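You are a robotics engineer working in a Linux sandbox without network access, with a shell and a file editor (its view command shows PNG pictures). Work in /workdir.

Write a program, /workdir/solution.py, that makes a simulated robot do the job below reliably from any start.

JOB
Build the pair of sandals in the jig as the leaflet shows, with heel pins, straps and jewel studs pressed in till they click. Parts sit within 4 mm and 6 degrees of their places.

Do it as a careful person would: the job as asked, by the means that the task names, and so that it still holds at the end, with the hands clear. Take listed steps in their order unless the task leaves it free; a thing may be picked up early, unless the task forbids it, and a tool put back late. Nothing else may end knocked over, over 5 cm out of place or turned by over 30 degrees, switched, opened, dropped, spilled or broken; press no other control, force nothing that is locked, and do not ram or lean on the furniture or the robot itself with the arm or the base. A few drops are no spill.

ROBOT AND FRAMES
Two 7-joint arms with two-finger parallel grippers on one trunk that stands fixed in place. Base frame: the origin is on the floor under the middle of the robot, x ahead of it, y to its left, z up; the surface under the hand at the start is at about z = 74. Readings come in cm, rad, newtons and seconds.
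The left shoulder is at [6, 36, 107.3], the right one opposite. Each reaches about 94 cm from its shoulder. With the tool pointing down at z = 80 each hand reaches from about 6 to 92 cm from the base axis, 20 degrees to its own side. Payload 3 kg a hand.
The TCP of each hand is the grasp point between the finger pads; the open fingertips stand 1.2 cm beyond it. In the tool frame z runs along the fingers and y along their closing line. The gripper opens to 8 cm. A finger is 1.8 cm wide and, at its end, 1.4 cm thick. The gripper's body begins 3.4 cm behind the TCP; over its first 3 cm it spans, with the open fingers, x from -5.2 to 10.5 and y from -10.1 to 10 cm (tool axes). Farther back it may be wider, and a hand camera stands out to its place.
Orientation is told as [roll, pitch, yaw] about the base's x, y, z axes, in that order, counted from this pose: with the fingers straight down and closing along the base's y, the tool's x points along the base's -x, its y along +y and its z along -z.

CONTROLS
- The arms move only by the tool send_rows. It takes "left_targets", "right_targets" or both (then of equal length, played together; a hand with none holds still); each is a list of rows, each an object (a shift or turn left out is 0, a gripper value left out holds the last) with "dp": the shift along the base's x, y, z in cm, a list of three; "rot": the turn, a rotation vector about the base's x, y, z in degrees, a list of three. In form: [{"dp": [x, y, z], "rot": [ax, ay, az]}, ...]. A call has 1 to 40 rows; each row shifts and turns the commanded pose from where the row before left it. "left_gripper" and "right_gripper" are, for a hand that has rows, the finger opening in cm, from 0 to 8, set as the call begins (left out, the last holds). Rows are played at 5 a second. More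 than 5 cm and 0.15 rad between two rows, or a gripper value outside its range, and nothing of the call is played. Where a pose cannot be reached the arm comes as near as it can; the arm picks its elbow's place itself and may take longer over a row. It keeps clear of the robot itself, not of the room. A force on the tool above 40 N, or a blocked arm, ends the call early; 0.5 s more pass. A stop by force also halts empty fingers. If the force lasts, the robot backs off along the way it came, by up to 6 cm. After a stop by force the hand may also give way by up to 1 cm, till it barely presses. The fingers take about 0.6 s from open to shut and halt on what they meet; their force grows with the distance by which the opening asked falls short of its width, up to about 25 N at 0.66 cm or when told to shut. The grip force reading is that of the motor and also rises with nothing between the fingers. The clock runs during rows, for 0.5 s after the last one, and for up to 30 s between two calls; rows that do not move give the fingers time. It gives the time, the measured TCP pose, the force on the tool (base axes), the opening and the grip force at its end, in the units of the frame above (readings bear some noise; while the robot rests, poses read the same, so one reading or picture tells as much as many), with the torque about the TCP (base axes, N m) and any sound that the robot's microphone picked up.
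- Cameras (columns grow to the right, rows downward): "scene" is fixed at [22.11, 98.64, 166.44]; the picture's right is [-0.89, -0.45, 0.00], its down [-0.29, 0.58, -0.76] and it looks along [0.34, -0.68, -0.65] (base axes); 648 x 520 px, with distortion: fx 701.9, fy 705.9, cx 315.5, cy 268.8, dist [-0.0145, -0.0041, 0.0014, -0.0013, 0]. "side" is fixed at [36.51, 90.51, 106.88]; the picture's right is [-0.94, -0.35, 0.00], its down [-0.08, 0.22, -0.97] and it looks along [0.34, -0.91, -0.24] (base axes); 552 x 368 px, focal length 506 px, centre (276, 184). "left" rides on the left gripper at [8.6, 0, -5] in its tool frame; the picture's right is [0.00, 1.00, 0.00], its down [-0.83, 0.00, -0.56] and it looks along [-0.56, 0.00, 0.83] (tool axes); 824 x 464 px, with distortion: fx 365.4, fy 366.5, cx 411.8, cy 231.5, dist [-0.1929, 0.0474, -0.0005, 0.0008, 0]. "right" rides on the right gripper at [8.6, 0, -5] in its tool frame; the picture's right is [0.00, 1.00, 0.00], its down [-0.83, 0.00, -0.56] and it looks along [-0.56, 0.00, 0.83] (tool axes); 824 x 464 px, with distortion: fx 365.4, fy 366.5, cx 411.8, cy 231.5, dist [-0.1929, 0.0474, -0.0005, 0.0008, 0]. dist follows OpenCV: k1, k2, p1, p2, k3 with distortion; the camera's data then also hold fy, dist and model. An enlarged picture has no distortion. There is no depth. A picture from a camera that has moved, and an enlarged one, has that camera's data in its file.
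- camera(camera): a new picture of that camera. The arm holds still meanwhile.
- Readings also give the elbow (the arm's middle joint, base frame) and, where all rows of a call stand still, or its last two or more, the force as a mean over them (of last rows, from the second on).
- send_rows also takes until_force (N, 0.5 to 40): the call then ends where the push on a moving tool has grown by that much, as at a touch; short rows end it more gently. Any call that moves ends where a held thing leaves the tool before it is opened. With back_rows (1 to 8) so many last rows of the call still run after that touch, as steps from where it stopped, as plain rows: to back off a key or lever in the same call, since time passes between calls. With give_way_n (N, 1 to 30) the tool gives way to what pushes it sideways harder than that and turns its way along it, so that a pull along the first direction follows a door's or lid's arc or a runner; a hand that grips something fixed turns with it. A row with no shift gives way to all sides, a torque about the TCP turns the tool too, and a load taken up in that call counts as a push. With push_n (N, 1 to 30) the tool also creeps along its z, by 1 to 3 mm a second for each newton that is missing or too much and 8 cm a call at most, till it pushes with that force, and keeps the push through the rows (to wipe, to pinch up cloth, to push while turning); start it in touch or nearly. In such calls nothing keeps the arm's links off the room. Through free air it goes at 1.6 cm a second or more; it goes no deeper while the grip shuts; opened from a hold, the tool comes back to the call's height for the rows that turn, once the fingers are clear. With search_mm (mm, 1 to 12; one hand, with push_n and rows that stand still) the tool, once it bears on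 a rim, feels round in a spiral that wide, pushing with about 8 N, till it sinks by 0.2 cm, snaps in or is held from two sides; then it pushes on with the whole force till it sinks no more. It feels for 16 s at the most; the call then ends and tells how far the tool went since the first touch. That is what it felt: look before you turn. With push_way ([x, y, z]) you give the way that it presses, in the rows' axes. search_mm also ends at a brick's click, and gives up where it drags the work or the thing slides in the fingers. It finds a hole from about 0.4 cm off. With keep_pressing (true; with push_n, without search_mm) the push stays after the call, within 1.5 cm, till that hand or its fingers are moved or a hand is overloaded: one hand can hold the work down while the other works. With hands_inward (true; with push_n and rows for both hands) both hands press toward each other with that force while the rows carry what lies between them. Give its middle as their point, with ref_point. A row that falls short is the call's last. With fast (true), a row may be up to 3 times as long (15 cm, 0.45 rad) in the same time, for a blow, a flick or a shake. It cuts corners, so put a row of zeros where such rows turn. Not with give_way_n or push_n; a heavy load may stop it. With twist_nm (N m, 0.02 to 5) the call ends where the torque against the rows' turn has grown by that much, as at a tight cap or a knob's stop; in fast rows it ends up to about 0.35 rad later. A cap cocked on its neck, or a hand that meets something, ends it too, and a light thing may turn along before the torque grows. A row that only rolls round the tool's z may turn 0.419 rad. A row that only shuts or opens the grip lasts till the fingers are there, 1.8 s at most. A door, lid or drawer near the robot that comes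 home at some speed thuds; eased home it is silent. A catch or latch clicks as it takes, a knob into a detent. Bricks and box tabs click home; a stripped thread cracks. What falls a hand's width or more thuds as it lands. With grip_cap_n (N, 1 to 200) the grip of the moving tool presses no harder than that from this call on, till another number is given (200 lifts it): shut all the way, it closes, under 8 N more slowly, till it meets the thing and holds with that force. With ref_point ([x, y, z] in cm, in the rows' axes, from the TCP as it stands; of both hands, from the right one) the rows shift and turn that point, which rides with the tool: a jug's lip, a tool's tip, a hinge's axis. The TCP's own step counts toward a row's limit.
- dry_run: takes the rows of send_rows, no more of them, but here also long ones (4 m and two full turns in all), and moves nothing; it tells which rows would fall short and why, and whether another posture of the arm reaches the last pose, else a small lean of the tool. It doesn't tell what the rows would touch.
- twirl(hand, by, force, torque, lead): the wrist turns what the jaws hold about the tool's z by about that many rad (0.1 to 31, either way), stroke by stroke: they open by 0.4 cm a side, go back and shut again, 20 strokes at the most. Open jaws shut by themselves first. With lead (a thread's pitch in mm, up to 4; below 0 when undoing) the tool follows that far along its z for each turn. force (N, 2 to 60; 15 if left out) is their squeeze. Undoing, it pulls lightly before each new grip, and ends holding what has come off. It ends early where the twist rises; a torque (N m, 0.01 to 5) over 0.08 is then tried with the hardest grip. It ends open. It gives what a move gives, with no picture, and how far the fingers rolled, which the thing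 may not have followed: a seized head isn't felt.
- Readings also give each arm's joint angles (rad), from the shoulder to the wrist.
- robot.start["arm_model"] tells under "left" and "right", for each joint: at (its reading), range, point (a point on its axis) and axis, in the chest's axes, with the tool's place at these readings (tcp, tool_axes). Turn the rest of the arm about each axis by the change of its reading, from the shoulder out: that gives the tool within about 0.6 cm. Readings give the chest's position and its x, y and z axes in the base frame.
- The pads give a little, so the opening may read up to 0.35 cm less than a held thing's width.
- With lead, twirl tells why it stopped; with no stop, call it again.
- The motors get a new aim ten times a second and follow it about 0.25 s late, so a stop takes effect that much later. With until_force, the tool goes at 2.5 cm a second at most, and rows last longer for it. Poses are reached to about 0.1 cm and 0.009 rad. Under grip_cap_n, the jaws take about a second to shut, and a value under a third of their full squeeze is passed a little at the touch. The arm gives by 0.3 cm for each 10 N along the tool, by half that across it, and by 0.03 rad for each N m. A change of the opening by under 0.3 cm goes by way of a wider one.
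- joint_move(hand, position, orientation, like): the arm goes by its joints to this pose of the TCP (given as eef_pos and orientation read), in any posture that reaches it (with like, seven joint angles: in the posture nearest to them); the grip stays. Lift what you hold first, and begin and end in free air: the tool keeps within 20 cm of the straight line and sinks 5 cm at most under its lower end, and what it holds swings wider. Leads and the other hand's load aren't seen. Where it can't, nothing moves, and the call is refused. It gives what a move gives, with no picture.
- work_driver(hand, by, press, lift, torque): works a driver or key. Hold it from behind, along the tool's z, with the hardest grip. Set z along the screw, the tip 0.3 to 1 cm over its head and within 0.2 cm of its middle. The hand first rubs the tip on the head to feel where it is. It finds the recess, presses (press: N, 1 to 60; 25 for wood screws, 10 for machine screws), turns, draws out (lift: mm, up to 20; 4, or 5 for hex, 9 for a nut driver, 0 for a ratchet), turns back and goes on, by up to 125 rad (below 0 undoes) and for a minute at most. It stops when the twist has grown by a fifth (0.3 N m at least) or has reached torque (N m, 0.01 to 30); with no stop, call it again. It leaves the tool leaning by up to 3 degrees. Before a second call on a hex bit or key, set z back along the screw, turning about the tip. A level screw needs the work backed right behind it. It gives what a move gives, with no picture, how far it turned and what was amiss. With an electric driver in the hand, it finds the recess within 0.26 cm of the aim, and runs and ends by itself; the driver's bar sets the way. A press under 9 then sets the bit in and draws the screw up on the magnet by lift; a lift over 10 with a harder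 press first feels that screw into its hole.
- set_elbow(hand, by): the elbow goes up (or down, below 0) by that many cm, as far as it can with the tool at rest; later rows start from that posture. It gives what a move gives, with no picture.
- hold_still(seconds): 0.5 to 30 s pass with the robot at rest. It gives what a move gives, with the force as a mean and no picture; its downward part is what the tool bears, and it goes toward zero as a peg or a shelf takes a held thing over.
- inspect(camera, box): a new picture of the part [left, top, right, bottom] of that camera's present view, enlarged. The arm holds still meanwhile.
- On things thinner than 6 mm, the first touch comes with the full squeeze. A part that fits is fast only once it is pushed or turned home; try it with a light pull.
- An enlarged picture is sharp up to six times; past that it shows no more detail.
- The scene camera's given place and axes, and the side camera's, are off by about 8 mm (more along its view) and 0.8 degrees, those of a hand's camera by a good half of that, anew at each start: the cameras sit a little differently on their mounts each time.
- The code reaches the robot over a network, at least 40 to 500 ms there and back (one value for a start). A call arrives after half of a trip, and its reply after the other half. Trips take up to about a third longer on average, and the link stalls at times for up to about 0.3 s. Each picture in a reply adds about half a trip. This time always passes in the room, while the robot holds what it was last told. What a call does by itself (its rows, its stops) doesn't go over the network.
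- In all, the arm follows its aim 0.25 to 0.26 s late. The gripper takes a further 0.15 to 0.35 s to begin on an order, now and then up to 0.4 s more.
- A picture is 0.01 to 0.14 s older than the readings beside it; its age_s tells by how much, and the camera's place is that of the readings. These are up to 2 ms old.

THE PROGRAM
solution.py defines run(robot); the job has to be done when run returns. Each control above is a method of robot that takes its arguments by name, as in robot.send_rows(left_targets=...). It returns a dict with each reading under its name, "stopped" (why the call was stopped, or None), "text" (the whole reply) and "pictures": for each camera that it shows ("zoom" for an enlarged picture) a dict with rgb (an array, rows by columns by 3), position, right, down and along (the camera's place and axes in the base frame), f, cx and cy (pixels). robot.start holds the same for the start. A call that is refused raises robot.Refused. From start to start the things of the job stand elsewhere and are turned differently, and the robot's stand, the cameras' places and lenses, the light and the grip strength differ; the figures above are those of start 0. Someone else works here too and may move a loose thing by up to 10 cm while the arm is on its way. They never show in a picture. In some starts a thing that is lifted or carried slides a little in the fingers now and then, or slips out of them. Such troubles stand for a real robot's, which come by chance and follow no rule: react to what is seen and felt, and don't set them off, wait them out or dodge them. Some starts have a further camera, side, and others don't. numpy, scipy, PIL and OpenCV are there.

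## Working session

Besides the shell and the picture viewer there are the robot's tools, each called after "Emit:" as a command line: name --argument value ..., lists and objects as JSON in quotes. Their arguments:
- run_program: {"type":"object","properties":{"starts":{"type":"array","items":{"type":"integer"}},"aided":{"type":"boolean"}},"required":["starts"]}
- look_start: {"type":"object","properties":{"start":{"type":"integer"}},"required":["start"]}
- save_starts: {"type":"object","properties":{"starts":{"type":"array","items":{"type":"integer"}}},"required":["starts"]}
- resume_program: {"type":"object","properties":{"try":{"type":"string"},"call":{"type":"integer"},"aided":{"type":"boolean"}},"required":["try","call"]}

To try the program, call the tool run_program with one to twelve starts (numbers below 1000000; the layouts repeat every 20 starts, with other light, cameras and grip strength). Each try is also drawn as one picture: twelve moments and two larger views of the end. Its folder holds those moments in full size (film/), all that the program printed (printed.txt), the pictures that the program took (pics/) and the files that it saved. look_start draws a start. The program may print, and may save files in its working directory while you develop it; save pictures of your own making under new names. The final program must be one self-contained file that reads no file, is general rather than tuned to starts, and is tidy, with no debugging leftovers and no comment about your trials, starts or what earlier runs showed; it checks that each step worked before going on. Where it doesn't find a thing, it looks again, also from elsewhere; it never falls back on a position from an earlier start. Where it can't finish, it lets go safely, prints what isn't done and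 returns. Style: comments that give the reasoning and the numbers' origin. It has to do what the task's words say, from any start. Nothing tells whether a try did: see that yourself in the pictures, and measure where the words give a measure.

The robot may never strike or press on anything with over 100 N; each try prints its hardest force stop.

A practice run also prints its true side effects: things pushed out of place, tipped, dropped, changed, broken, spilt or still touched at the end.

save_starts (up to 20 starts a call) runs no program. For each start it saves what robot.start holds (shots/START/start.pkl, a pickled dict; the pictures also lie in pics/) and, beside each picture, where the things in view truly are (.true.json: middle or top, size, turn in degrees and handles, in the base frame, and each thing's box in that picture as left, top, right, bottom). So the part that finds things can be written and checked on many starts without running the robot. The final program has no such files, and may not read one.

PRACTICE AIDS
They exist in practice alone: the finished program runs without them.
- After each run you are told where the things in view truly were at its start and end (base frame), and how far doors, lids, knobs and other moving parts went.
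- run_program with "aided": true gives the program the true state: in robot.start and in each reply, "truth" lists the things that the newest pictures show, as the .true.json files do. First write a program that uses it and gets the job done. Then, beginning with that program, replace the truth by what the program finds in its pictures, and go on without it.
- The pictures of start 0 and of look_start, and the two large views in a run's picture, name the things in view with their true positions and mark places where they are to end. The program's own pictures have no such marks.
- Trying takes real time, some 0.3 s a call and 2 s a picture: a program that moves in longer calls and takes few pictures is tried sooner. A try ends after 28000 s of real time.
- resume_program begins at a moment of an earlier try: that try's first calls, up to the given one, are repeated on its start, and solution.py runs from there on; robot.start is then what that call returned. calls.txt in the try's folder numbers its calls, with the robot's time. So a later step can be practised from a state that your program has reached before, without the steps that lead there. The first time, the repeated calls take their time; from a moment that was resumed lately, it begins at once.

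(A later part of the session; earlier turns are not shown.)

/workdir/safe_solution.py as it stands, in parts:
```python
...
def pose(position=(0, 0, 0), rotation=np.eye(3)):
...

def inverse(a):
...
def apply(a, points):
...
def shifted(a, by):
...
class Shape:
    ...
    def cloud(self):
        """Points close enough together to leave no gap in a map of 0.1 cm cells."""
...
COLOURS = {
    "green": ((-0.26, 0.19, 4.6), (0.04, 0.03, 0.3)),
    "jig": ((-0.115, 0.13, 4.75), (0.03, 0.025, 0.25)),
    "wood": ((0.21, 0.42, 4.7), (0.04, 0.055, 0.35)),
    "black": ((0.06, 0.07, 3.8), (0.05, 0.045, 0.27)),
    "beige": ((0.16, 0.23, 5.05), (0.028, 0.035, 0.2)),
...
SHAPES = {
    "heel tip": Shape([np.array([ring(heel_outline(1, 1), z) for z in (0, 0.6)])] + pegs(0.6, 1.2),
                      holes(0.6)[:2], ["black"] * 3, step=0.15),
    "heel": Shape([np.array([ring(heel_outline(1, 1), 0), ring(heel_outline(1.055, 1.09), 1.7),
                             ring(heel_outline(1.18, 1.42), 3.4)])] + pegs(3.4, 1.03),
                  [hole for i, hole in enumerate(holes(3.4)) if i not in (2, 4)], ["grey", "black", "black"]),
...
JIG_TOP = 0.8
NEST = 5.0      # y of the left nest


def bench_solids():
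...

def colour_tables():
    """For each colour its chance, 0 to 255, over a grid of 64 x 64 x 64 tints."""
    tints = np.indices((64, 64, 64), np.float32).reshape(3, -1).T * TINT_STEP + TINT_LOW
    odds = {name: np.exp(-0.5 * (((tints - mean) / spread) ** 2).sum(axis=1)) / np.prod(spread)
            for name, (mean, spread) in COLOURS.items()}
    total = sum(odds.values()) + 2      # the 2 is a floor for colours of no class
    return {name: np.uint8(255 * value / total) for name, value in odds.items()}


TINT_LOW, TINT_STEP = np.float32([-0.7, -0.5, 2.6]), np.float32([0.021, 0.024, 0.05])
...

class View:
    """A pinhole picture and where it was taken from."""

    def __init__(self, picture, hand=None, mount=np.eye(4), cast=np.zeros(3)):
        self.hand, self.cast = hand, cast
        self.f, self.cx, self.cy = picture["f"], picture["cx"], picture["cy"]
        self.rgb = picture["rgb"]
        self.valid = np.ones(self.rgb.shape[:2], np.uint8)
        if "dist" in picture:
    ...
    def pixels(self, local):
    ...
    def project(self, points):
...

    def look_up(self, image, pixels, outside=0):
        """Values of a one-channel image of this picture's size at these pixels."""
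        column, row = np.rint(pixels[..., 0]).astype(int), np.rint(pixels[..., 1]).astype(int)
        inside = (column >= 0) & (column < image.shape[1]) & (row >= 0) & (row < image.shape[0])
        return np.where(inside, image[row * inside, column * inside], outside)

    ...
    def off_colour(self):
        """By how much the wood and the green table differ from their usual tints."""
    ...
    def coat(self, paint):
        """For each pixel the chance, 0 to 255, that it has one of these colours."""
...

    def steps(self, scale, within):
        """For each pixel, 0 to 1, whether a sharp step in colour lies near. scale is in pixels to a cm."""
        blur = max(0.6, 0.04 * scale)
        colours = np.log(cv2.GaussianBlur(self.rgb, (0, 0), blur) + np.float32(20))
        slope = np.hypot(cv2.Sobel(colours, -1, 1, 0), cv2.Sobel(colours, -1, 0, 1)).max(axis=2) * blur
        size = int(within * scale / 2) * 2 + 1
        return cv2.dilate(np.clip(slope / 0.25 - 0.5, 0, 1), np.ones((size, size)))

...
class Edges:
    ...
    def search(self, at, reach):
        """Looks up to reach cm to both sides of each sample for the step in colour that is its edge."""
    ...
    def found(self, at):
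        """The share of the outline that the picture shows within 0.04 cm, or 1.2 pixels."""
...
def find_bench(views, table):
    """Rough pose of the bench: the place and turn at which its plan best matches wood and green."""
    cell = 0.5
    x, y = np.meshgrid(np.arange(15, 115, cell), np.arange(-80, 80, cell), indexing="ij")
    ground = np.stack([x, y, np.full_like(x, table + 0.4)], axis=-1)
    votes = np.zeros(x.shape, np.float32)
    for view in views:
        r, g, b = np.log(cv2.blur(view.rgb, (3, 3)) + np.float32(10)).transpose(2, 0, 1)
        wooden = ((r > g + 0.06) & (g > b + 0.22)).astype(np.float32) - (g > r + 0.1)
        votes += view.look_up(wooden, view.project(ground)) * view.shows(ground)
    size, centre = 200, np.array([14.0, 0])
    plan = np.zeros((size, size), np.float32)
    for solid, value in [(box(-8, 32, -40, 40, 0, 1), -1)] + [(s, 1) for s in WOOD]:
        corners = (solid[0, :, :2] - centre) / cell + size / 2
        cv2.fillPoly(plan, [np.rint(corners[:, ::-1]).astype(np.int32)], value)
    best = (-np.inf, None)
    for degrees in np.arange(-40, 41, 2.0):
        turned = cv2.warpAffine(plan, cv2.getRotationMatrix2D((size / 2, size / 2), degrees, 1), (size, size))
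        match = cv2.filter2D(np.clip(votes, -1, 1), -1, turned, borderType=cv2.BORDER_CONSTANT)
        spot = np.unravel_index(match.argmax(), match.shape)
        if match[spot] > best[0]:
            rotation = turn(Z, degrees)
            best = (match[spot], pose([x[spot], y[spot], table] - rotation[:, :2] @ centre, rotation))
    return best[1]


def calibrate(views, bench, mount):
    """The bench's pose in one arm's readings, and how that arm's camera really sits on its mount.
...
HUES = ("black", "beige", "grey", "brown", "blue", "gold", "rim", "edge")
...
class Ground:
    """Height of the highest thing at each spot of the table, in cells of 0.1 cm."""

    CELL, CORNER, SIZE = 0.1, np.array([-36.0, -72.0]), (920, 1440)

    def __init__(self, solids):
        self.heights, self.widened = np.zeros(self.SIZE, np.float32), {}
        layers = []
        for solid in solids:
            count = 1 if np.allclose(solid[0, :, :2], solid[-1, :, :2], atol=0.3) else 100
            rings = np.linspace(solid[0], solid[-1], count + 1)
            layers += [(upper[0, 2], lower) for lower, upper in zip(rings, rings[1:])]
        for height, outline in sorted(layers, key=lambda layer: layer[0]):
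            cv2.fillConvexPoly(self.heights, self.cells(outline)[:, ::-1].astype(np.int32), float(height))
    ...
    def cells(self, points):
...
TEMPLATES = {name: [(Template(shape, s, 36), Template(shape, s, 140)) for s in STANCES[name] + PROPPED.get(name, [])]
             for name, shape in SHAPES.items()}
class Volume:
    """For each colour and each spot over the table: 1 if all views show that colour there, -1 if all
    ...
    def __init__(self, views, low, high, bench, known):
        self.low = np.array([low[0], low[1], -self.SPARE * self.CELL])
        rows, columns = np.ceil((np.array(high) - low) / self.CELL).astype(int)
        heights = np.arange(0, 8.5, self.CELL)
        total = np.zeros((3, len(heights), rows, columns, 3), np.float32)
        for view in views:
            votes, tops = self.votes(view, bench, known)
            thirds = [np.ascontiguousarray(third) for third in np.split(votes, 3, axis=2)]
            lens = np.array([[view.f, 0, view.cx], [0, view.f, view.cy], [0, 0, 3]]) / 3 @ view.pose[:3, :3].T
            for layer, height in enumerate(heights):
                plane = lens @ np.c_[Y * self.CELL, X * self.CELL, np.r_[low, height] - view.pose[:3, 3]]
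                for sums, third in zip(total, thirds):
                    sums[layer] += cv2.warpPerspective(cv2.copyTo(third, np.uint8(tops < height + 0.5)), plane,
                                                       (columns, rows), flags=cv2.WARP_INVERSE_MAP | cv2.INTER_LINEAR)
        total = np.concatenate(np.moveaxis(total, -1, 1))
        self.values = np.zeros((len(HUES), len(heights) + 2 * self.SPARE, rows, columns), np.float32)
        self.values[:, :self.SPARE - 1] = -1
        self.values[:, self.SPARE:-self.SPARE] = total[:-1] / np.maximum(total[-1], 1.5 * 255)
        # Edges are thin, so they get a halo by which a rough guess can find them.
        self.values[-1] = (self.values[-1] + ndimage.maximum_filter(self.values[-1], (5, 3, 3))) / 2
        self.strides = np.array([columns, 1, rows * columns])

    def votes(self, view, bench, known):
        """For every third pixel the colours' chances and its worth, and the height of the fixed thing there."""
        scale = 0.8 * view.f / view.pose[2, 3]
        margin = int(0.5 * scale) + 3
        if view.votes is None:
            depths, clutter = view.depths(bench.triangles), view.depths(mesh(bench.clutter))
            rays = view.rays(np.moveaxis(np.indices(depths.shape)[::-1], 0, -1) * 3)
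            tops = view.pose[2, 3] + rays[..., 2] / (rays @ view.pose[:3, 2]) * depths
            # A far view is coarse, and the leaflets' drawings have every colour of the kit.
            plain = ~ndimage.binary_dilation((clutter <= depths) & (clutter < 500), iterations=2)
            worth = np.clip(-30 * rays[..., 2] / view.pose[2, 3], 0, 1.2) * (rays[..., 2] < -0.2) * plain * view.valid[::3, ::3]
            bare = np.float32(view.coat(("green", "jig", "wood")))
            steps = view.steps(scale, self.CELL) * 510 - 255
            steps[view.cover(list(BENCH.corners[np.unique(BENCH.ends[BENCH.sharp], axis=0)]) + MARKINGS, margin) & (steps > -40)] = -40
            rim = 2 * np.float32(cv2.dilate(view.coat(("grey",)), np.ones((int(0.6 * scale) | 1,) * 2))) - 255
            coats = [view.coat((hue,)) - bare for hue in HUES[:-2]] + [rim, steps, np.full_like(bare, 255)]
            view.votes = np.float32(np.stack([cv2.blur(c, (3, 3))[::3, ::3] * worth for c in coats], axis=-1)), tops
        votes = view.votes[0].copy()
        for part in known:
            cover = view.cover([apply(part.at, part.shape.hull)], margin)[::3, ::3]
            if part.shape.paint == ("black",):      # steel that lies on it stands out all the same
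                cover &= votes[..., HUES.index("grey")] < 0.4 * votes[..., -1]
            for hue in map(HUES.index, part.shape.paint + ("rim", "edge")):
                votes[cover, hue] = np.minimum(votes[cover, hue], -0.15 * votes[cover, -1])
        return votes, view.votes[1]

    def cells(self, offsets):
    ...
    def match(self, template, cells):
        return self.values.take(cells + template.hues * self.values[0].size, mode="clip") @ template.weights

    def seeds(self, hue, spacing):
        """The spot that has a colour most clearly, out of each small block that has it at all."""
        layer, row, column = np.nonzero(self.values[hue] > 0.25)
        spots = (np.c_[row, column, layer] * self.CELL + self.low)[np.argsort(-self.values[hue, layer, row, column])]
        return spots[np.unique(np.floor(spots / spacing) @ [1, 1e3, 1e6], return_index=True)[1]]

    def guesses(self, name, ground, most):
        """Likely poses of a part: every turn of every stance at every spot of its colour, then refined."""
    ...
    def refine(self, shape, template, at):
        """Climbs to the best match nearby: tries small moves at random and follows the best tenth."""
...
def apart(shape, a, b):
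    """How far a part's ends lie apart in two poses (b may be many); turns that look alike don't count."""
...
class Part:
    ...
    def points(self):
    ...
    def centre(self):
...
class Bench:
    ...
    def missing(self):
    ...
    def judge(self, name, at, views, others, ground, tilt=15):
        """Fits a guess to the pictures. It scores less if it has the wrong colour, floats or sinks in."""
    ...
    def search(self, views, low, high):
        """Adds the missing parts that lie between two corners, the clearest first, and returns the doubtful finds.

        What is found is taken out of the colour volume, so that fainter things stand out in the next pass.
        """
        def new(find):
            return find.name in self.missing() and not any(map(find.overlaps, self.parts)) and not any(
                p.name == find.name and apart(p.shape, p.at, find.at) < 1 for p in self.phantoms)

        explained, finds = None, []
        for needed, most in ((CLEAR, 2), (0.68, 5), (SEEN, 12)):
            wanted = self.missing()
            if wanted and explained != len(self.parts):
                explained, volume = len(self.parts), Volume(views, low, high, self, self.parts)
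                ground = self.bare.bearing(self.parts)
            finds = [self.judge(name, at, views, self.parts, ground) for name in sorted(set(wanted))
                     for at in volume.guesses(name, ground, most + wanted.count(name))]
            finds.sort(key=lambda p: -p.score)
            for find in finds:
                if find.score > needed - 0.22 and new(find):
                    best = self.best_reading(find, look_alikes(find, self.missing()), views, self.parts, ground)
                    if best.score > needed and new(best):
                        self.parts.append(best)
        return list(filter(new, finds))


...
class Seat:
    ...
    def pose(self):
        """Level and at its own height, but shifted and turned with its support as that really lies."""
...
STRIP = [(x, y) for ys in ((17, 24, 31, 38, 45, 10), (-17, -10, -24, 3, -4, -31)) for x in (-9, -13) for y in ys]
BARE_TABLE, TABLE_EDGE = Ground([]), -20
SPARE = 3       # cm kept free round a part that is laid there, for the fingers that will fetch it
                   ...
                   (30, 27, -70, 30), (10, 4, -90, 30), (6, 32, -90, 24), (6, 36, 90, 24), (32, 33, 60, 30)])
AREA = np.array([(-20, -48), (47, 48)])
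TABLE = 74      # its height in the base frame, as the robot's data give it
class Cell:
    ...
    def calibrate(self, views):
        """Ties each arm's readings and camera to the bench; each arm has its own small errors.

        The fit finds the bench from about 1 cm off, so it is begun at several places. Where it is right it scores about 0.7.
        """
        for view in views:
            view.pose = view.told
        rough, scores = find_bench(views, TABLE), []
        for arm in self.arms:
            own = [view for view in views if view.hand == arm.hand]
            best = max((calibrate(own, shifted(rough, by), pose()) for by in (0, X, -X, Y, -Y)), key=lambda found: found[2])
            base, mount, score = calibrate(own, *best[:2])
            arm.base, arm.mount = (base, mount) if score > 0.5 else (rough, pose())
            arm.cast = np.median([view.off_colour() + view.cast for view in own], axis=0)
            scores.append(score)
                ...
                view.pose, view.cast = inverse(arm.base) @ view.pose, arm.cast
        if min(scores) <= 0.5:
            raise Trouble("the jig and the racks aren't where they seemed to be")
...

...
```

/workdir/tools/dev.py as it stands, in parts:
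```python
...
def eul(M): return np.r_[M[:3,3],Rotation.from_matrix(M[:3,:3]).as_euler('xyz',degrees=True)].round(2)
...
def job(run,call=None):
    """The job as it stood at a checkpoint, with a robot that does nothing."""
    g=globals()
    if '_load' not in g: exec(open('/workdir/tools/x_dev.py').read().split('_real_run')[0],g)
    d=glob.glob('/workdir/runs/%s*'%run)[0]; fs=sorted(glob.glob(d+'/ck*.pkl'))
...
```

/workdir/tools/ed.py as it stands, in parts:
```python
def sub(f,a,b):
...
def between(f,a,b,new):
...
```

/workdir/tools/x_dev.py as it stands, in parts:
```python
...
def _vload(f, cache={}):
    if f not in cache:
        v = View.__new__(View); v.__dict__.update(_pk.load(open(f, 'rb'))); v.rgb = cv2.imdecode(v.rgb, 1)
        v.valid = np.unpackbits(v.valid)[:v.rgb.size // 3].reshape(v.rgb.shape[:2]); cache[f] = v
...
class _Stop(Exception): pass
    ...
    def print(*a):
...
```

```bash
cd /workdir; grep -h calibrated runs/02[23]*/log.txt runs/01[67]*/log.txt | sed -E 's/ +/ /g; s/array//g' | cut -c1-250; grep -v "rows \|arrival\|  fit " runs/023_start71/log.txt | sed -n '19,60p' | sed -E 's/ +/ /g; s/np.float64//g; s/array//g' | cut -c1-330
```

```text
 33 38 67 calibrated ['v001', 'v022'] [(([52.56, -2.94, 73.97, -0.01, 0.05, 0.03]), ([-0.14, 0.45, 0.66, -0.44, 0.36, 0.16])), (([52.48, -3.08, 73.88, 0.01, 0. , 0.04]), ([ 0.09, 0.21, 1.26, -0.28, 0.21, 0.02]))] leaf -0.6
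 33 40 68 calibrated ['v001', 'v022'] [(([52.58, 7.02, 73.97, -0.04, -0.05, -0.03]), ([-0.62, -0.36, 0.55, 0.56, 0.4 , 0.34])), (([52.54, 6.87, 73.85, -0.03, -0.02, -0.01]), ([ 0.46, -0.19, -0.11, -0.27, 0.38, 0.27]))] leaf 0.0
 67 98 145 calibrated ['v001'] [(([52.57, 6.92, 73.95, -0.09, -0.09, 0. ]), ([ 0.11, 0.56, -0.22, 0.06, -0.15, 0.12])), (([52.77, 7. , 73.82, -0.11, -0.03, 0.01]), ([ 0.21, 0.09, -0.75, -0.63, 0.23, 0.07]))] leaf 0.0
 33 46 70 calibrated ['v001', 'v022'] [(([52.58, -2.92, 73.96, 0.01, -0. , -0.03]), ([-0.14, 0.32, 0.22, -0.35, -0.03, 0.23])), (([52.53, -3.07, 73.89, 0. , -0. , 0.01]), ([ 0.2 , -0.02, -0.33, -0.72, 0.23, 0.28]))] leaf -3.3
 33 32 147 calibrated ['v001', 'v022'] [(([52.58, 7.03, 73.98, -0.03, 0.02, 0.03]), ([ 0.04, 0.31, -0.2 , 0.01, 0.11, 0.41])), (([52.46, 6.91, 73.88, -0.03, 0.03, 0.06]), ([ 0.33, 0.28, 0.47, -0.05, 0.39, -0.05]))] leaf 0.0
 33 35 149 calibrated ['v001', 'v022'] [(([52.62, 6.98, 73.86, -0.07, -0.1 , -0.02]), ([-0.29, 0.58, -0.04, -0.49, 0.02, -0. ])), (([52.57, 7.15, 73.85, -0.02, -0.05, 0.01]), ([ 0.01, 0.06, 1.25, -0.06, -0.44, 0.22]))] leaf 0.0
 33 34 149 calibrated ['v001', 'v022'] [(([52.58, 12.01, 73.91, 0.04, -0.09, -0.03]), ([ 0.14, -0.4 , 0.18, -0.15, 0.32, 0.06])), (([52.7 , 11.92, 73.87, 0.03, -0.1 , -0.04]), ([-0.01, -0. , -0.4 , -0.2 , -0.53, -0.01]))] leaf 0.0
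 33 32 149 calibrated ['v001', 'v022'] [(([52.55, 7.01, 73.94, 0.03, -0.07, -0.01]), ([ 0.36, -0.01, -0.28, -0.23, 0.01, 0.36])), (([52.77, 6.99, 73.85, 0.01, -0.07, -0.01]), ([ 0.03, 0.2 , -1.02, -0.05, -0.43, -0.23]))] leaf 0.0
 33 32 151 calibrated ['v001', 'v022'] [(([52.57, 12.07, 73.97, 0.04, 0.04, 0.02]), ([-0.29, -0.1 , -0.17, 0.22, 0.68, 0.12])), (([52.47, 11.96, 73.79, 0.1 , -0.06, 0.04]), ([ 0.16, 0.58, 0.06, -0.23, -0.1 , -0.49]))] leaf 0.0
 33 32 152 calibrated ['v001', 'v022'] [(([52.55, 7.04, 73.93, 0.01, -0.04, 0.01]), ([-0.03, 0.11, 1.46, -0.01, -0.32, -0.14])), (([52.62, 6.84, 73.86, 0. , -0.05, 0.01]), ([-0.13, 0.4 , 1.16, 0.45, -0.13, -0.41]))] leaf 1.7
 33 35 82 calibrated ['v001', 'v022'] [(([52.63, 2.09, 73.91, 0.06, -0.08, 0.05]), ([-0.06, -0.15, 0.32, 0.09, 0.26, -0.12])), (([52.56, 1.96, 73.91, 0.07, -0.09, 0.03]), ([-0.03, -0.37, -0.43, -0.18, -0.25, -0.32]))] leaf -0.0
 33 37 83 calibrated ['v001', 'v022'] [(([52.57, -3.02, 73.93, 0. , -0.02, 0.01]), ([-0.37, -0.04, -0.62, -0.31, -0.09, 0.1 ])), (([52.65, -3.11, 73.88, -0.01, -0.02, 0.02]), ([-0.08, 0.02, -0.52, 0.37, -0.01, -0.02]))] leaf 2.2
 33 34 79 calibrated ['v001', 'v022'] [(([52.66, -2.99, 73.93, 0.01, -0.07, 0.01]), ([-0.06, -0.12, 0.41, 0.17, 0.39, -0.37])), (([52.54, -2.86, 73.88, -0.01, -0.07, 0. ]), ([-0.16, 0.39, -0.49, -0.02, 0.52, -0.34]))] leaf 1.8
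 33 34 81 calibrated ['v001', 'v022'] [(([52.54, 6.93, 74. , -0.06, 0.04, 0.02]), ([ 0.02, 0.34, 0.3 , -0.12, 0.05, 0.15])), (([52.71, 6.94, 73.86, -0.04, 0.03, 0.01]), ([ 0.37, -0.44, 0.38, 0.26, 0.13, 0.22]))] leaf 0.0
 33 47 91 calibrated ['v001', 'v022'] [(([52.57, 6.96, 73.95, 0.01, -0.07, -0.01]), ([ 0.47, -0.11, 0.05, -0.29, -0.09, 0.12])), (([52.75, 7.04, 73.87, 0.01, -0.03, -0. ]), ([-0.06, 0. , 0.6 , 0.22, 0.42, 0.15]))] leaf 0.0
 33 32 82 calibrated ['v001', 'v022'] [(([52.66, 12.01, 73.95, 0.03, -0.06, 0.01]), ([-0.3 , 0.17, 0.13, -0.04, -0.28, 0.25])), (([52.47, 12.12, 73.88, 0.03, -0.03, 0.02]), ([-0.11, 0.3 , 0.68, -0.51, 0.24, -0.27]))] leaf -0.0
 33 35 83 calibrated ['v001', 'v022'] [(([52.62, 7.09, 73.93, 0.05, -0.07, 0.02]), ([ 0.69, 0.37, -0.03, -0.46, -0.32, -0.28])), (([52.52, 6.94, 73.9 , 0.04, -0.06, 0.03]), ([ 0.25, 0.29, -0.3 , 0.5 , -0.47, 0.26]))] leaf 0.0
 33 33 76 calibrated ['v001', 'v022'] [(([52.61, 11.96, 73.94, 0.01, -0.02, 0. ]), ([ 0.08, 0.14, 0.62, 0.51, -0.43, 0.07])), (([52.64, 12.12, 73.89, 0.02, -0.03, 0.01]), ([ 0.38, -0.46, -0.37, 0.2 , 0.05, 0.21]))] leaf 0.0
 63 104 470 search [ 24.13 -46.9 ] [ 57.64 -13.39] ['v030', 'v031', 'v032'] 
 + pin [ 41.94 -31.88 1.62 45.31 62.88 -13.49] 0.84 missing ['heel', 'shank', 'right footbed', 'low strap'] [('shank', ([ 33., -28., 3.]), (0.36)), ('shank', ([ 33., -28., 3.]), (0.26)), ('shank', ([ 37., -25., 1.]), (0.07)), ('shank', ([ 36., -24., 1.]), (0.06))]
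 72 120 492 search [ 9.85 -2.48] [43.35 31.02] ['v033', 'v034', 'v035'] 
 + heel [26.73 14.51 0.43 0.07 0. 10.7 ] 0.80 missing ['shank', 'right footbed', 'low strap'] [('low strap', ([19., 3., 1.]), 0), ('low strap', ([18., 4., 2.]), 0), ('low strap', ([17., 10., 3.]), 0), ('shank', ([17., 4., 1.]), 0)]
 81 137 519 search [ -8.3 -46.94] [ 25.2 -13.44] ['v036', 'v037', 'v038'] 
 + right footbed [ 0. -27.62 5.07 -0.06 0.08 0.03] 0.92 missing ['shank', 'low strap'] [('shank', ([ -6., -36., 2.]), (0.34)), ('shank', ([ 14., -14., 3.]), (0.32)), ('shank', ([ 14., -15., 2.]), (0.32)), ('shank', ([ 14., -13., 2.]), (0.27))]
 90 159 544 search [-10.94 -39.62] [ 10.02 -18.66] ['v039', 'v040', 'v041'] missing ['shank', 'low strap'] [('shank', ([ 1., -38., 1.]), (0.28)), ('low strap', ([ 6., -20., 4.]), (0.24)), ('low strap', ([ 7., -20., 4.]), (0.24)), ('shank', ([ 10., -21., 4.]), (0.23))]
 92 170 556 PLAN left sole [ 13.89 5.96 2.2 -0.1 -14.09 -136.96] -> None 1.4 r w5.6/6.6 th17 lean3 yaw43 c0.2 | r w5.6/6.6 th17 lean0 yaw-60 c0.9 
 94 173 561 confirm [-0. 0.09 0.06] [-0.02 0.02 0.01]
 100 182 566 closed 5.57 of 5.57 grip 26.8 off [ 0.04 -0.09 -0.03 -0.24 -0.03 -0.19]
 102 184 569 load 0.98 [-0.02 -0.09 0.04] [-0.03 -0.06 0.41] ['v043']
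 105 193 577 let go at [ -4.75 -52.32 0.89 0.08 -17.47 119.72]
 111 204 588 examined left sole [ -4.75 -52.32 0.83 0. -17.32 119.75] 0.00 -> left sole [ -4.82 -52.25 1.41 0.03 -14.02 119.76] 0.98 True ['v043', 'v044', 'v045']
 113 211 594 PLAN heel tip [26.7 3.61 0.38 0.01 0.04 -6.59] -> heel tip of the left sandal 2.0 l w0.6/1.6 th0 lean0 yaw43 c0.2 | l w0.6/1.6 th0 lean0 yaw50 c0.0 
 116 217 599 confirm [0.05 0. 0.11] [-0.02 0.04 0.1 ]
 122 225 603 closed 0.49 of 0.60 grip 26.9 off [-0.03 0.08 0.03 0.15 0.37 0.13]
 124 227 606 load 0.96 [-0.06 0.08 -0.02] [-0.19 0.34 -1.4 ] ['v047']
 129 235 616 load 0.90 [ 0.06 0. -0.01] [-0.28 0.43 0.98] ['v048', 'v049']
 129 235 616 support [-0.04 -0. 0.06 -0. -0.01 -0. ] part [-0.16 4.94 2.76 0.1 0.34 -0.95]
 132 240 619 let go at [-0.01 5.02 0.92 -0.06 -0.15 0.12]
 136 244 624 seat [0.03 0.07] [-0.02 5.01 0.91 0.56 -0.2 0.05] wanted [-0.04 5. 0.86 -0. -0.01 -0. ]
 136 244 624 ## Done: heel tip of the left sandal
 138 250 629 PLAN heel tip [27.97 -3.93 0.37 -0.02 0.05 1.47] -> heel tip of the right sandal 2.7 l w0.6/1.6 th17 lean17 yaw-23 c0.2 | l w0.6/1.6 th17 lean17 yaw-25 c0.5 
 140 254 633 confirm [ 0.02 -0.06 0.09] [0.01 0.02 0.08]
 146 262 637 closed 0.44 of 0.60 grip 27.2 off [-0. 0. 0.02 0.05 -0.15 -0.05]
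 148 264 640 load 1.00 [-0.07 0.01 0. ] [0.52 0.03 0.15] ['v053']
 153 271 647 load 0.95 [ 0.1 -0.04 -0.06] [0.29 0.4 0.51] ['v054', 'v055']
 153 271 647 support [ 0.02 0.03 0.03 -0. 0.01 -0. ] part [-0.05 -5.11 2.78 0.32 0.48 -0.61]
 159 276 654 load 0.92 [-0. -0.01 0. ] [ 0.04 -0.17 0.12] ['v056', 'v057']
 159 276 654 support [ 0.02 0.04 0.05 0. 0.02 -0. ] part [ 0.03 -4.98 2.71 -0.36 -0.16 -0.19]
 161 280 657 let go at [-0.04 -5.06 1.04 0.21 -0.57 -0.17]
 165 284 661 seat [0.13 0.37] [ 0.04 -5.01 1.08 0.31 -4.54 0.44] wanted [ 0.02 -4.96 0.85 0. 0.02 -0. ]
 174 296 669 pressed 0
 176 296 672 seat [0.22 0.38] [ 0.16 -5.05 1.09 -0.1 -4.48 -1.53] wanted [ 0.02 -4.96 0.85 0. 0.02 -0. ]
 176 296 672 ## Setback: the heel tip isn't down in its place
 183 310 687 examined heel tip [ 0.16 -5.05 1.09 -0.1 -4.48 -1.53] 0.00 -> heel tip [ 0.24 -5.07 1.11 0.36 -4.87 -1.88] 0.76 True ['v062', 'v063', 'v064']
 184 310 691 PLAN heel tip [ 0.24 -5.07 1.11 0.36 -4.87 -1.88] -> heel tip of the right sandal 0.4 l w3.0/4.0 th0 lean4 yaw-91 c0.1 | l w3.0/4.0 th0 lean0 yaw-90 c0.0 
 186 315 694 confirm [ 0.1 -0. -0.06] [-0.01 0. -0.01]
 190 322 698 closed 2.86 of 3.00 grip 27.2 off [-0.02 -0.02 0.01 -0.37 0.06 -0.34]
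 192 324 701 load 0.97 [ 0. -0. 0.01] [ 0.36 -0.04 0.1 ] ['v066']
 197 331 710 load 0.89 [-0.01 -0.01 0. ] [-0.21 0.1 -0.02] ['v067', 'v068']
 197 331 710 support [0.02 0.01 0.06 0.01 0.01 0.01] part [-0.01 -4.95 2.75 0. -0.16 -0.21]
```

```bash
cd /workdir/tools; export OMP_NUM_THREADS=1 PYTHONPATH=$PYTHONPATH:/workdir/tools; cat > t_g.py <<'E'
from dev import *
import dev, resource
run=sys.argv[1]
j=job(run,int(sys.argv[2])); d=glob.glob('/workdir/runs/%s*'%run)[0]
V=[dev._vload(d+'/v%03d.pkl'%i) for i in range(1,23)]
B=j.bench; known=list(B.parts); B.parts=[]
T=[(p.name,p.at) for p in known if p.name in('heel','right footbed','pin')]
T+=[('shank',pose((27.76,-24.36,1.52),Rotation.from_euler('xyz',(1,-12,-6),degrees=True).as_matrix()))]
for n,at in T:
    r=B.judge(n,at,V,[],B.bare); print(n,eul(at),'judge %.2f'%r.score,eul(r.at),[v.file[-8:-4] for v in r.views])
t=time.time(); vol=Volume(V,*AREA,B,[]); print('vol',time.time()-t, resource.getrusage(0).ru_maxrss//1000)
for n,at in T:
    fine=[f for c,f in TEMPLATES[n]]
    print(n,'refine from truth',[round(vol.refine(SHAPES[n],f,at)[0],2) for f in fine])
    G=vol.guesses(n,B.bare,4)
    print('   guesses',[(apply(g,SHAPES[n].centre).round(),round(float(apart(SHAPES[n],at,g)),1)) for g in G])
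pickle.dump(vol.values.astype(np.float16),open('/workdir/view/vol.pkl','wb'))
E
python t_g.py 023_start71 92
```

```text
heel [ 27.36 -11.63   0.42   0.09  -0.09   5.24] judge 0.83 [ 27.38 -11.62   0.43   0.34  -0.41   5.14] ['v010', 'v016', 'v012', 'v008']
pin [18.83 17.75  2.14 27.99 77.42 80.04] judge 0.74 [18.8  17.74  2.1  -7.04 78.35 44.1 ] ['v009', 'v007', 'v013', 'v005']
pin [ 41.94 -31.88   1.62  45.31  62.88 -13.49] judge 0.76 [ 41.86 -31.91   1.68 -17.88  69.66 -81.02] ['v014', 'v022', 'v012', 'v006']
heel [26.73 14.51  0.43  0.07  0.   10.7 ] judge 0.83 [26.76 14.55  0.37  0.28 -0.65 10.43] ['v009', 'v007', 'v010', 'v008']
right footbed [  0.   -27.62   5.07  -0.06   0.08   0.03] judge 0.84 [ -0.02 -27.58   5.02   0.14  -0.01  -0.07] ['v004', 'v020', 'v018', 'v002']
shank [ 27.76 -24.36   1.52   1.   -12.    -6.  ] judge 0.97 [ 27.75 -24.38   1.48   0.9  -12.22  -5.75] ['v022', 'v012', 'v014', 'v010']
vol 9.618998527526855 684
heel refine from truth [np.float32(1.17), np.float32(0.67), np.float32(0.72), np.float32(0.83), np.float32(0.7), np.float32(0.61), np.float32(0.74), np.float32(0.72), np.float32(0.8), np.float32(0.54), np.float32(0.6)]
   guesses [(array([27., 14.,  3.]), 26.3), (array([ 27., -12.,   3.]), 0.1), (array([26., 14.,  3.]), 26.1), (array([ 27., -12.,   3.]), 3.0)]
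pin refine from truth [np.float32(0.82), np.float32(0.82), np.float32(0.8)]
   guesses [(array([18., 16.,  2.]), 0.2), (array([20., 19.,  3.]), 4.5), (array([ 41., -30.,   1.]), 51.8), (array([ 42., -34.,   3.]), 55.6)]
pin refine from truth [np.float32(0.72), np.float32(0.71), np.float32(0.64)]
   guesses [(array([18., 16.,  2.]), 51.8), (array([20., 19.,  3.]), 53.7), (array([ 41., -30.,   1.]), 0.2), (array([ 42., -34.,   3.]), 4.5)]
heel refine from truth [np.float32(1.23), np.float32(0.65), np.float32(0.78), np.float32(0.75), np.float32(0.66), np.float32(0.62), np.float32(0.76), np.float32(0.75), np.float32(0.72), np.float32(0.57), np.float32(0.54)]
   guesses [(array([27., 14.,  3.]), 3.2), (array([ 27., -12.,   3.]), 26.1), (array([26., 14.,  3.]), 2.3), (array([ 27., -12.,   3.]), 26.2)]
right footbed refine from truth [np.float32(1.32), np.float32(1.34), np.float32(1.34), np.float32(1.04), np.float32(1.17), np.float32(0.81), np.float32(1.0), np.float32(0.88), np.float32(0.63), np.float32(0.67), np.float32(0.88)]
   guesses [(array([  9., -28.,   3.]), 0.2), (array([  9., -28.,   3.]), 0.7), (array([ 9., 28.,  3.]), 55.4), (array([11., 28.,  3.]), 55.4)]
shank refine from truth [np.float64(0.46), np.float64(0.43), np.float64(0.44), np.float64(0.47), np.float64(0.48), np.float64(0.43), np.float64(0.43), np.float64(0.46), np.float64(0.39), np.float64(0.46), np.float64(0.42)]
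   guesses [(array([-3., 41.,  0.]), 73.9), (array([41., 28.,  1.]), 53.4), (array([-3., 41.,  2.]), 74.4), (array([41., 28.,  2.]), 53.5)]
```

```bash
cd /workdir/tools; cp -r ../src ../src_bak5; cat ed.py; grep -n "coat\|\.votes\|\.heights\|widened\|\.levels" ../src/*.py x_dev.py dev.py | cut -c1-170; grep -h "^.*end, cpu" ../runs/02[23]*/log.txt
```

```text
def sub(f,a,b):
    f='/workdir/src/'+f+'.py' if '/' not in f else f
    s=open(f).read(); assert s.count(a)==1,(f,s.count(a),a); open(f,'w').write(s.replace(a,b))
def between(f,a,b,new):
    f='/workdir/src/'+f+'.py' if '/' not in f else f
    s=open(f).read(); assert s.count(a)==1,(f,s.count(a),a); i=s.index(a); j=s.index(b,i+len(a)) if b else len(s); open(f,'w').write(s[:i]+new+s[j:])
../src/c_vision.py:32:        self.levels, self.coats, self.votes = {}, {}, None
../src/c_vision.py:80:    def coat(self, paint):
../src/c_vision.py:82:        if not self.coats:
../src/c_vision.py:84:            self.coats.update({(name,): table[bins] for name, table in CHANCES.items()})
../src/c_vision.py:85:        if paint not in self.coats:
../src/c_vision.py:86:            self.coats[paint] = sum(self.coats[name, ] for name in paint)
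../src/c_vision.py:87:        return self.coats[paint]
../src/c_vision.py:112:        if level not in self.levels:
../src/c_vision.py:116:            self.levels[level] = image if level else cv2.GaussianBlur(image, (0, 0), 0.6)
../src/c_vision.py:117:        colours = cv2.remap(self.levels[level], np.float32(pixels / 2 ** level), None, cv2.INTER_LINEAR,
../src/c_vision.py:205:            inner, outer = (view.look_up(view.coat(self.shape.paint), pixels[:, None] + (
../src/d_search.py:17:        self.heights, self.widened = np.zeros(self.SIZE, np.float32), {}
../src/d_search.py:24:            cv2.fillConvexPoly(self.heights, self.cells(outline)[:, ::-1].astype(np.int32), float(height))
../src/d_search.py:29:        other.heights, other.widened = self.heights.copy(), {}
../src/d_search.py:32:            np.maximum.at(other.heights, tuple(self.cells(cloud).T), np.float32(cloud[:, 2]))
../src/d_search.py:41:        if (within > 0, size) not in self.widened:
../src/d_search.py:43:            self.widened[within > 0, size] = (cv2.dilate if within > 0 else cv2.erode)(self.heights, disc)
../src/d_search.py:45:        return self.widened[within > 0, size][cells[..., 0], cells[..., 1]]
../src/d_search.py:134:            votes, tops = self.votes(view, bench, known)
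../src/d_search.py:154:        if view.votes is None:
../src/d_search.py:161:            bare = np.float32(view.coat(("green", "jig", "wood")))
../src/d_search.py:164:            rim = 2 * np.float32(cv2.dilate(view.coat(("grey",)), np.ones((int(0.6 * scale) | 1,) * 2))) - 255
../src/d_search.py:165:            coats = [view.coat((hue,)) - bare for hue in HUES[:-2]] + [rim, steps, np.full_like(bare, 255)]
../src/d_search.py:166:            view.votes = np.float32(np.stack([cv2.blur(c, (3, 3))[::3, ::3] * worth for c in coats], axis=-1)), tops
../src/d_search.py:167:        votes = view.votes[0].copy()
../src/d_search.py:174:        return votes, view.votes[1]
../src/d_search.py:271:            coat = 255 - view.coat(("black",)) if shape.polished else view.coat(shape.paint)
../src/d_search.py:272:            shown += worth @ view.look_up(coat, view.project(points[index])) / 255
x_dev.py:37:        d = dict(v.__dict__, levels={}, coats={}, votes=None); d['rgb'] = cv2.imencode('.png', v.rgb, [cv2.IMWRITE_PNG_COMPRESSION, 1])[1]; d['valid'] = np.pa
dev.py:49:    v=View.__new__(View); v.votes=None; v.cast=np.zeros(3); v.__dict__.update(d); return v
 723 1373 1402 end, cpu 310 rss 962
 941 1943 1970 end, cpu 539 rss 1055
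 789 1608 1562 end, cpu 342 rss 842
 799 1748 1751 end, cpu 432 rss 929
 848 1591 2229 end, cpu 448 rss 1048
 854 1597 2277 end, cpu 400 rss 1025
 784 1542 2095 end, cpu 398 rss 786
 847 1616 2278 end, cpu 452 rss 1154
 747 1377 1983 end, cpu 406 rss 795
```

```bash
cd /workdir/tools; export OMP_NUM_THREADS=1 PYTHONPATH=$PYTHONPATH:/workdir/tools; python - <<'E'
from ed import *
between('c_vision','def colour_tables():','class View:','''TINT_LOW, TINT_STEP, TINT_BINS = np.float32([-0.7, -0.5, 2.6]), np.float32([0.021, 0.024, 0.2]), (64, 64, 16)


@functools.lru_cache(None)
def chances(paint):
    """For each bin of tints the chance, 0 to 255, that it is one of these colours."""
    tints = np.indices(TINT_BINS, np.float32).reshape(3, -1).T * TINT_STEP + TINT_LOW
    odds = {name: np.exp(-0.5 * (((tints - mean) / spread) ** 2).sum(axis=1)) / np.prod(spread)
            for name, (mean, spread) in COLOURS.items()}
    return np.uint8(255 * sum(odds[name] for name in paint) / (sum(odds.values()) + 2))     # 2: a floor for other colours


''')
sub('c_vision','self.levels, self.coats, self.votes = {}, {}, None','self.levels, self.bins, self.votes = {}, None, None')
between('c_vision','    def coat(self, paint):','    def steps(','''    def coat(self, paint, pixels=None):
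        """For some pixels or for all, the chance, 0 to 255, that they have one of these colours."""
        if self.bins is None:
            bins = np.moveaxis((self.tints() - TINT_LOW) / TINT_STEP + 0.5, -1, 0).astype(int)
            self.bins = np.uint16(np.ravel_multi_index(tuple(bins), TINT_BINS, mode="clip"))
        return chances(paint)[self.bins if pixels is None else self.look_up(self.bins, pixels)]

''')
sub('c_vision','''            inner, outer = (view.look_up(view.coat(self.shape.paint), pixels[:, None] + (
                offsets[2:-2, None] + way * gap) * across[:, None]) / 255 for way in (-1, 1))''',
'''            inner, outer = (view.coat(self.shape.paint, pixels[:, None] + (offsets[2:-2, None] + way * gap) * across[:, None]) / 255
                            for way in (-1, 1))''')
sub('c_vision','''    def look_up(self, image, pixels, outside=0):
        """Values of a one-channel image of this picture's size at these pixels."""''','''    def look_up(self, image, pixels):
        """Values of a one-channel image of this picture's size at these pixels; 0 outside it."""''')
sub('c_vision','column * inside], outside)','column * inside], 0)')
sub('d_search','''            coat = 255 - view.coat(("black",)) if shape.polished else view.coat(shape.paint)
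            shown += worth @ view.look_up(coat, view.project(points[index])) / 255
''','''            pixels = view.project(points[index])
            shown += worth @ (255 - view.coat(("black",), pixels) if shape.polished else view.coat(shape.paint, pixels)) / 255
''')
# ground in 16 bits
sub('d_search','''    CELL, CORNER, SIZE = 0.1, np.array([-36.0, -72.0]), (920, 1440)
''','''    CELL, CORNER, SIZE = 0.1, np.array([-36.0, -72.0]), (920, 1440)
    STEP = np.float32(0.002)        # heights are kept as 16-bit counts of so many cm
''')
sub('d_search','np.zeros(self.SIZE, np.float32), {}','np.zeros(self.SIZE, np.int16), {}')
sub('d_search','astype(np.int32), float(height))','astype(np.int32), round(height / self.STEP))')
sub('d_search','np.float32(cloud[:, 2]))','np.int16(cloud[:, 2] / self.STEP))')
sub('d_search','[cells[..., 0], cells[..., 1]]\n','[cells[..., 0], cells[..., 1]] * self.STEP\n')
between('d_search','''        heights = np.arange(0, 8.5, self.CELL)''','    def votes(','''        heights, ballots = np.arange(0, 8.5, self.CELL), [self.votes(view, bench, known) for view in views]
        self.values = np.zeros((len(HUES), len(heights) + 2 * self.SPARE, rows, columns), np.int8)      # in hundredths
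        self.values[:, :self.SPARE - 1] = -100
        for layer, height in enumerate(heights, self.SPARE):
            total = np.zeros((3, rows, columns, 3), np.float32)
            for view, (thirds, tops) in zip(views, ballots):
                lens = np.array([[view.f, 0, view.cx], [0, view.f, view.cy], [0, 0, 3]]) / 3 @ view.pose[:3, :3].T
                plane = lens @ np.c_[Y * self.CELL, X * self.CELL, np.r_[low, height] - view.pose[:3, 3]]
                for sums, third in zip(total, thirds):
                    sums += cv2.warpPerspective(cv2.copyTo(third, np.uint8(tops < height + 0.5)), plane, (columns, rows),
                                                flags=cv2.WARP_INVERSE_MAP | cv2.INTER_LINEAR)
            total = np.concatenate(np.moveaxis(total, -1, 1))
            self.values[:, layer] = np.rint(100 * total[:-1] / np.maximum(total[-1], 1.5 * 255)).clip(-100, 100)
        # Edges are thin, so they get a halo by which a rough guess can find them.
        self.values[-1] = self.values[-1] // 2 + ndimage.maximum_filter(self.values[-1], (5, 3, 3)) // 2
        self.strides = np.array([columns, 1, rows * columns])

''')
sub('d_search','"""For every third pixel the colours\' chances and its worth, and the height of the fixed thing there."""','"""For every third pixel the colours\' chances and its worth, in three images, and the height of the fixed thing there."""')
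sub('d_search','view.votes = np.float32(np.stack([cv2.blur(c, (3, 3))[::3, ::3] * worth for c in coats], axis=-1)), tops','view.votes = np.int16(np.stack([cv2.blur(c, (3, 3))[::3, ::3] * worth for c in coats], axis=-1)), np.float32(tops)')
sub('d_search','        return votes, view.votes[1]\n','        return [np.ascontiguousarray(third) for third in np.split(votes, 3, axis=2)], view.votes[1]\n')
sub('d_search','mode="clip") @ template.weights','mode="clip") @ (template.weights / 100)')
sub('d_search','self.values[hue] > 0.25)','self.values[hue] > 25)')
sub('d_search','[np.argsort(-self.values[hue, layer, row, column])]','[np.argsort(-self.values[hue, layer, row, column], kind="stable")]')
sub('d_search','''        explained, finds = None, []
''','''        explained, finds, low = None, [], np.maximum(low, (TABLE_EDGE, -np.inf))
''')
sub('f_plan','BARE_TABLE, TABLE_EDGE = Ground([]), -20','BARE_TABLE = Ground([])')
sub('b_models','NEST = 5.0      # y of the left nest\n','NEST = 5.0      # y of the left nest\nTABLE_EDGE = -20        # x of the table\'s front edge\n')
sub('g_cell','AREA = np.array([(-20, -48), (47, 48)])','AREA = np.array([(TABLE_EDGE, -48), (47, 48)])')
between('g_cell','''        for view in views:
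            view.pose = view.told
''','''        if min(scores) <= 0.5:''','''        for view in views:
            view.pose = view.told
        rough, scores = find_bench(views, TABLE), []
        for arm in self.arms:
            own = [view for view in views if view.hand == arm.hand]
            arm.cast = np.median([view.off_colour() + view.cast for view in own], axis=0)
            for view in own:
                view.cast = arm.cast
            best = max((calibrate(own, shifted(rough, by), pose()) for by in (0, X, -X, Y, -Y)), key=lambda found: found[2])
            base, mount, score = calibrate(own, *best[:2])
            arm.base, arm.mount = (base, mount) if score > 0.5 else (rough, pose())
            scores.append(score)
            for view in own:
                view.pose = inverse(arm.base) @ view.pose
''')
sub('/workdir/tools/x_dev.py',"levels={}, coats={}, votes=None)","levels={}, bins=None, votes=None)")
sub('/workdir/tools/x_dev.py',"v.rgb = cv2.imdecode(v.rgb, 1)","v.rgb = cv2.imdecode(v.rgb, 1); v.bins = None")
sub('/workdir/tools/dev.py',"v.__dict__.update(d); return v","v.__dict__.update(d); v.bins=None; return v")
E
cat > t_s.py <<'E'
# re-run the first search of a run offline
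from dev import *
import dev, resource
for run in sys.argv[1:]:
    d=glob.glob('/workdir/runs/%s*'%run)[0]; fs=sorted(glob.glob(d+'/ck*.pkl')); j=job(run,int(fs[0][-8:-4])); dev._vload.__defaults__[0].clear()
    V=[dev._vload(d+'/v%03d.pkl'%i) for i in range(1,23)]
    B=j.bench; known=[(p.name,p.at) for p in B.parts]; B.parts=[]; B.phantoms=[]; t=time.time(); del j
    r=B.search(V,*AREA); line=''
    for p in B.parts:
        dd=min([apart(p.shape,p.at,at) for n,at in known if n==p.name]+[99])
        if dd>.3 or p.score<.72: line+=' | %s %.2f d%.1f %s'%(p.name,p.score,dd,p.centre().round()[:2] if dd>.3 else '')
    print(run,'%.0fs %dMB'%(time.time()-t,resource.getrusage(0).ru_maxrss//1000),line,'MISSING',B.missing(),[(p.name,p.centre().round(),round(float(p.score),2)) for p in r[:3]],flush=True)
E
python t_s.py 023_start71 022_start54 022_start51
```

```text
023_start71 61s 371MB  | low strap 0.78 d64.4 [ 29. -35.] | shank 0.97 d74.4 [ 31. -25.] | stud 0.67 d0.0  | stud 0.67 d1.2 [ 14. -44.] MISSING [] []
022_start54 66s 410MB  | stud 0.69 d0.1  | low strap 0.73 d55.2 [24. 22.] | pin 0.65 d0.2  | shank 0.64 d0.4 [  6. -36.] MISSING ['stud'] [('stud', array([ 26., -33.,   1.]), 0.52), ('stud', array([ 26., -33.,   1.]), 0.44), ('stud', array([ 26., -33.,   1.]), 0.4)]
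022_start51 65s 441MB  | pin 0.71 d0.1  | stud 0.64 d0.1  | stud 0.64 d0.2  MISSING ['shank'] [('shank', array([ 31., -25.,   1.]), 0.37), ('shank', array([ 4., -5.,  4.]), 0.25), ('shank', array([ 36., -24.,   1.]), 0.25)]
```

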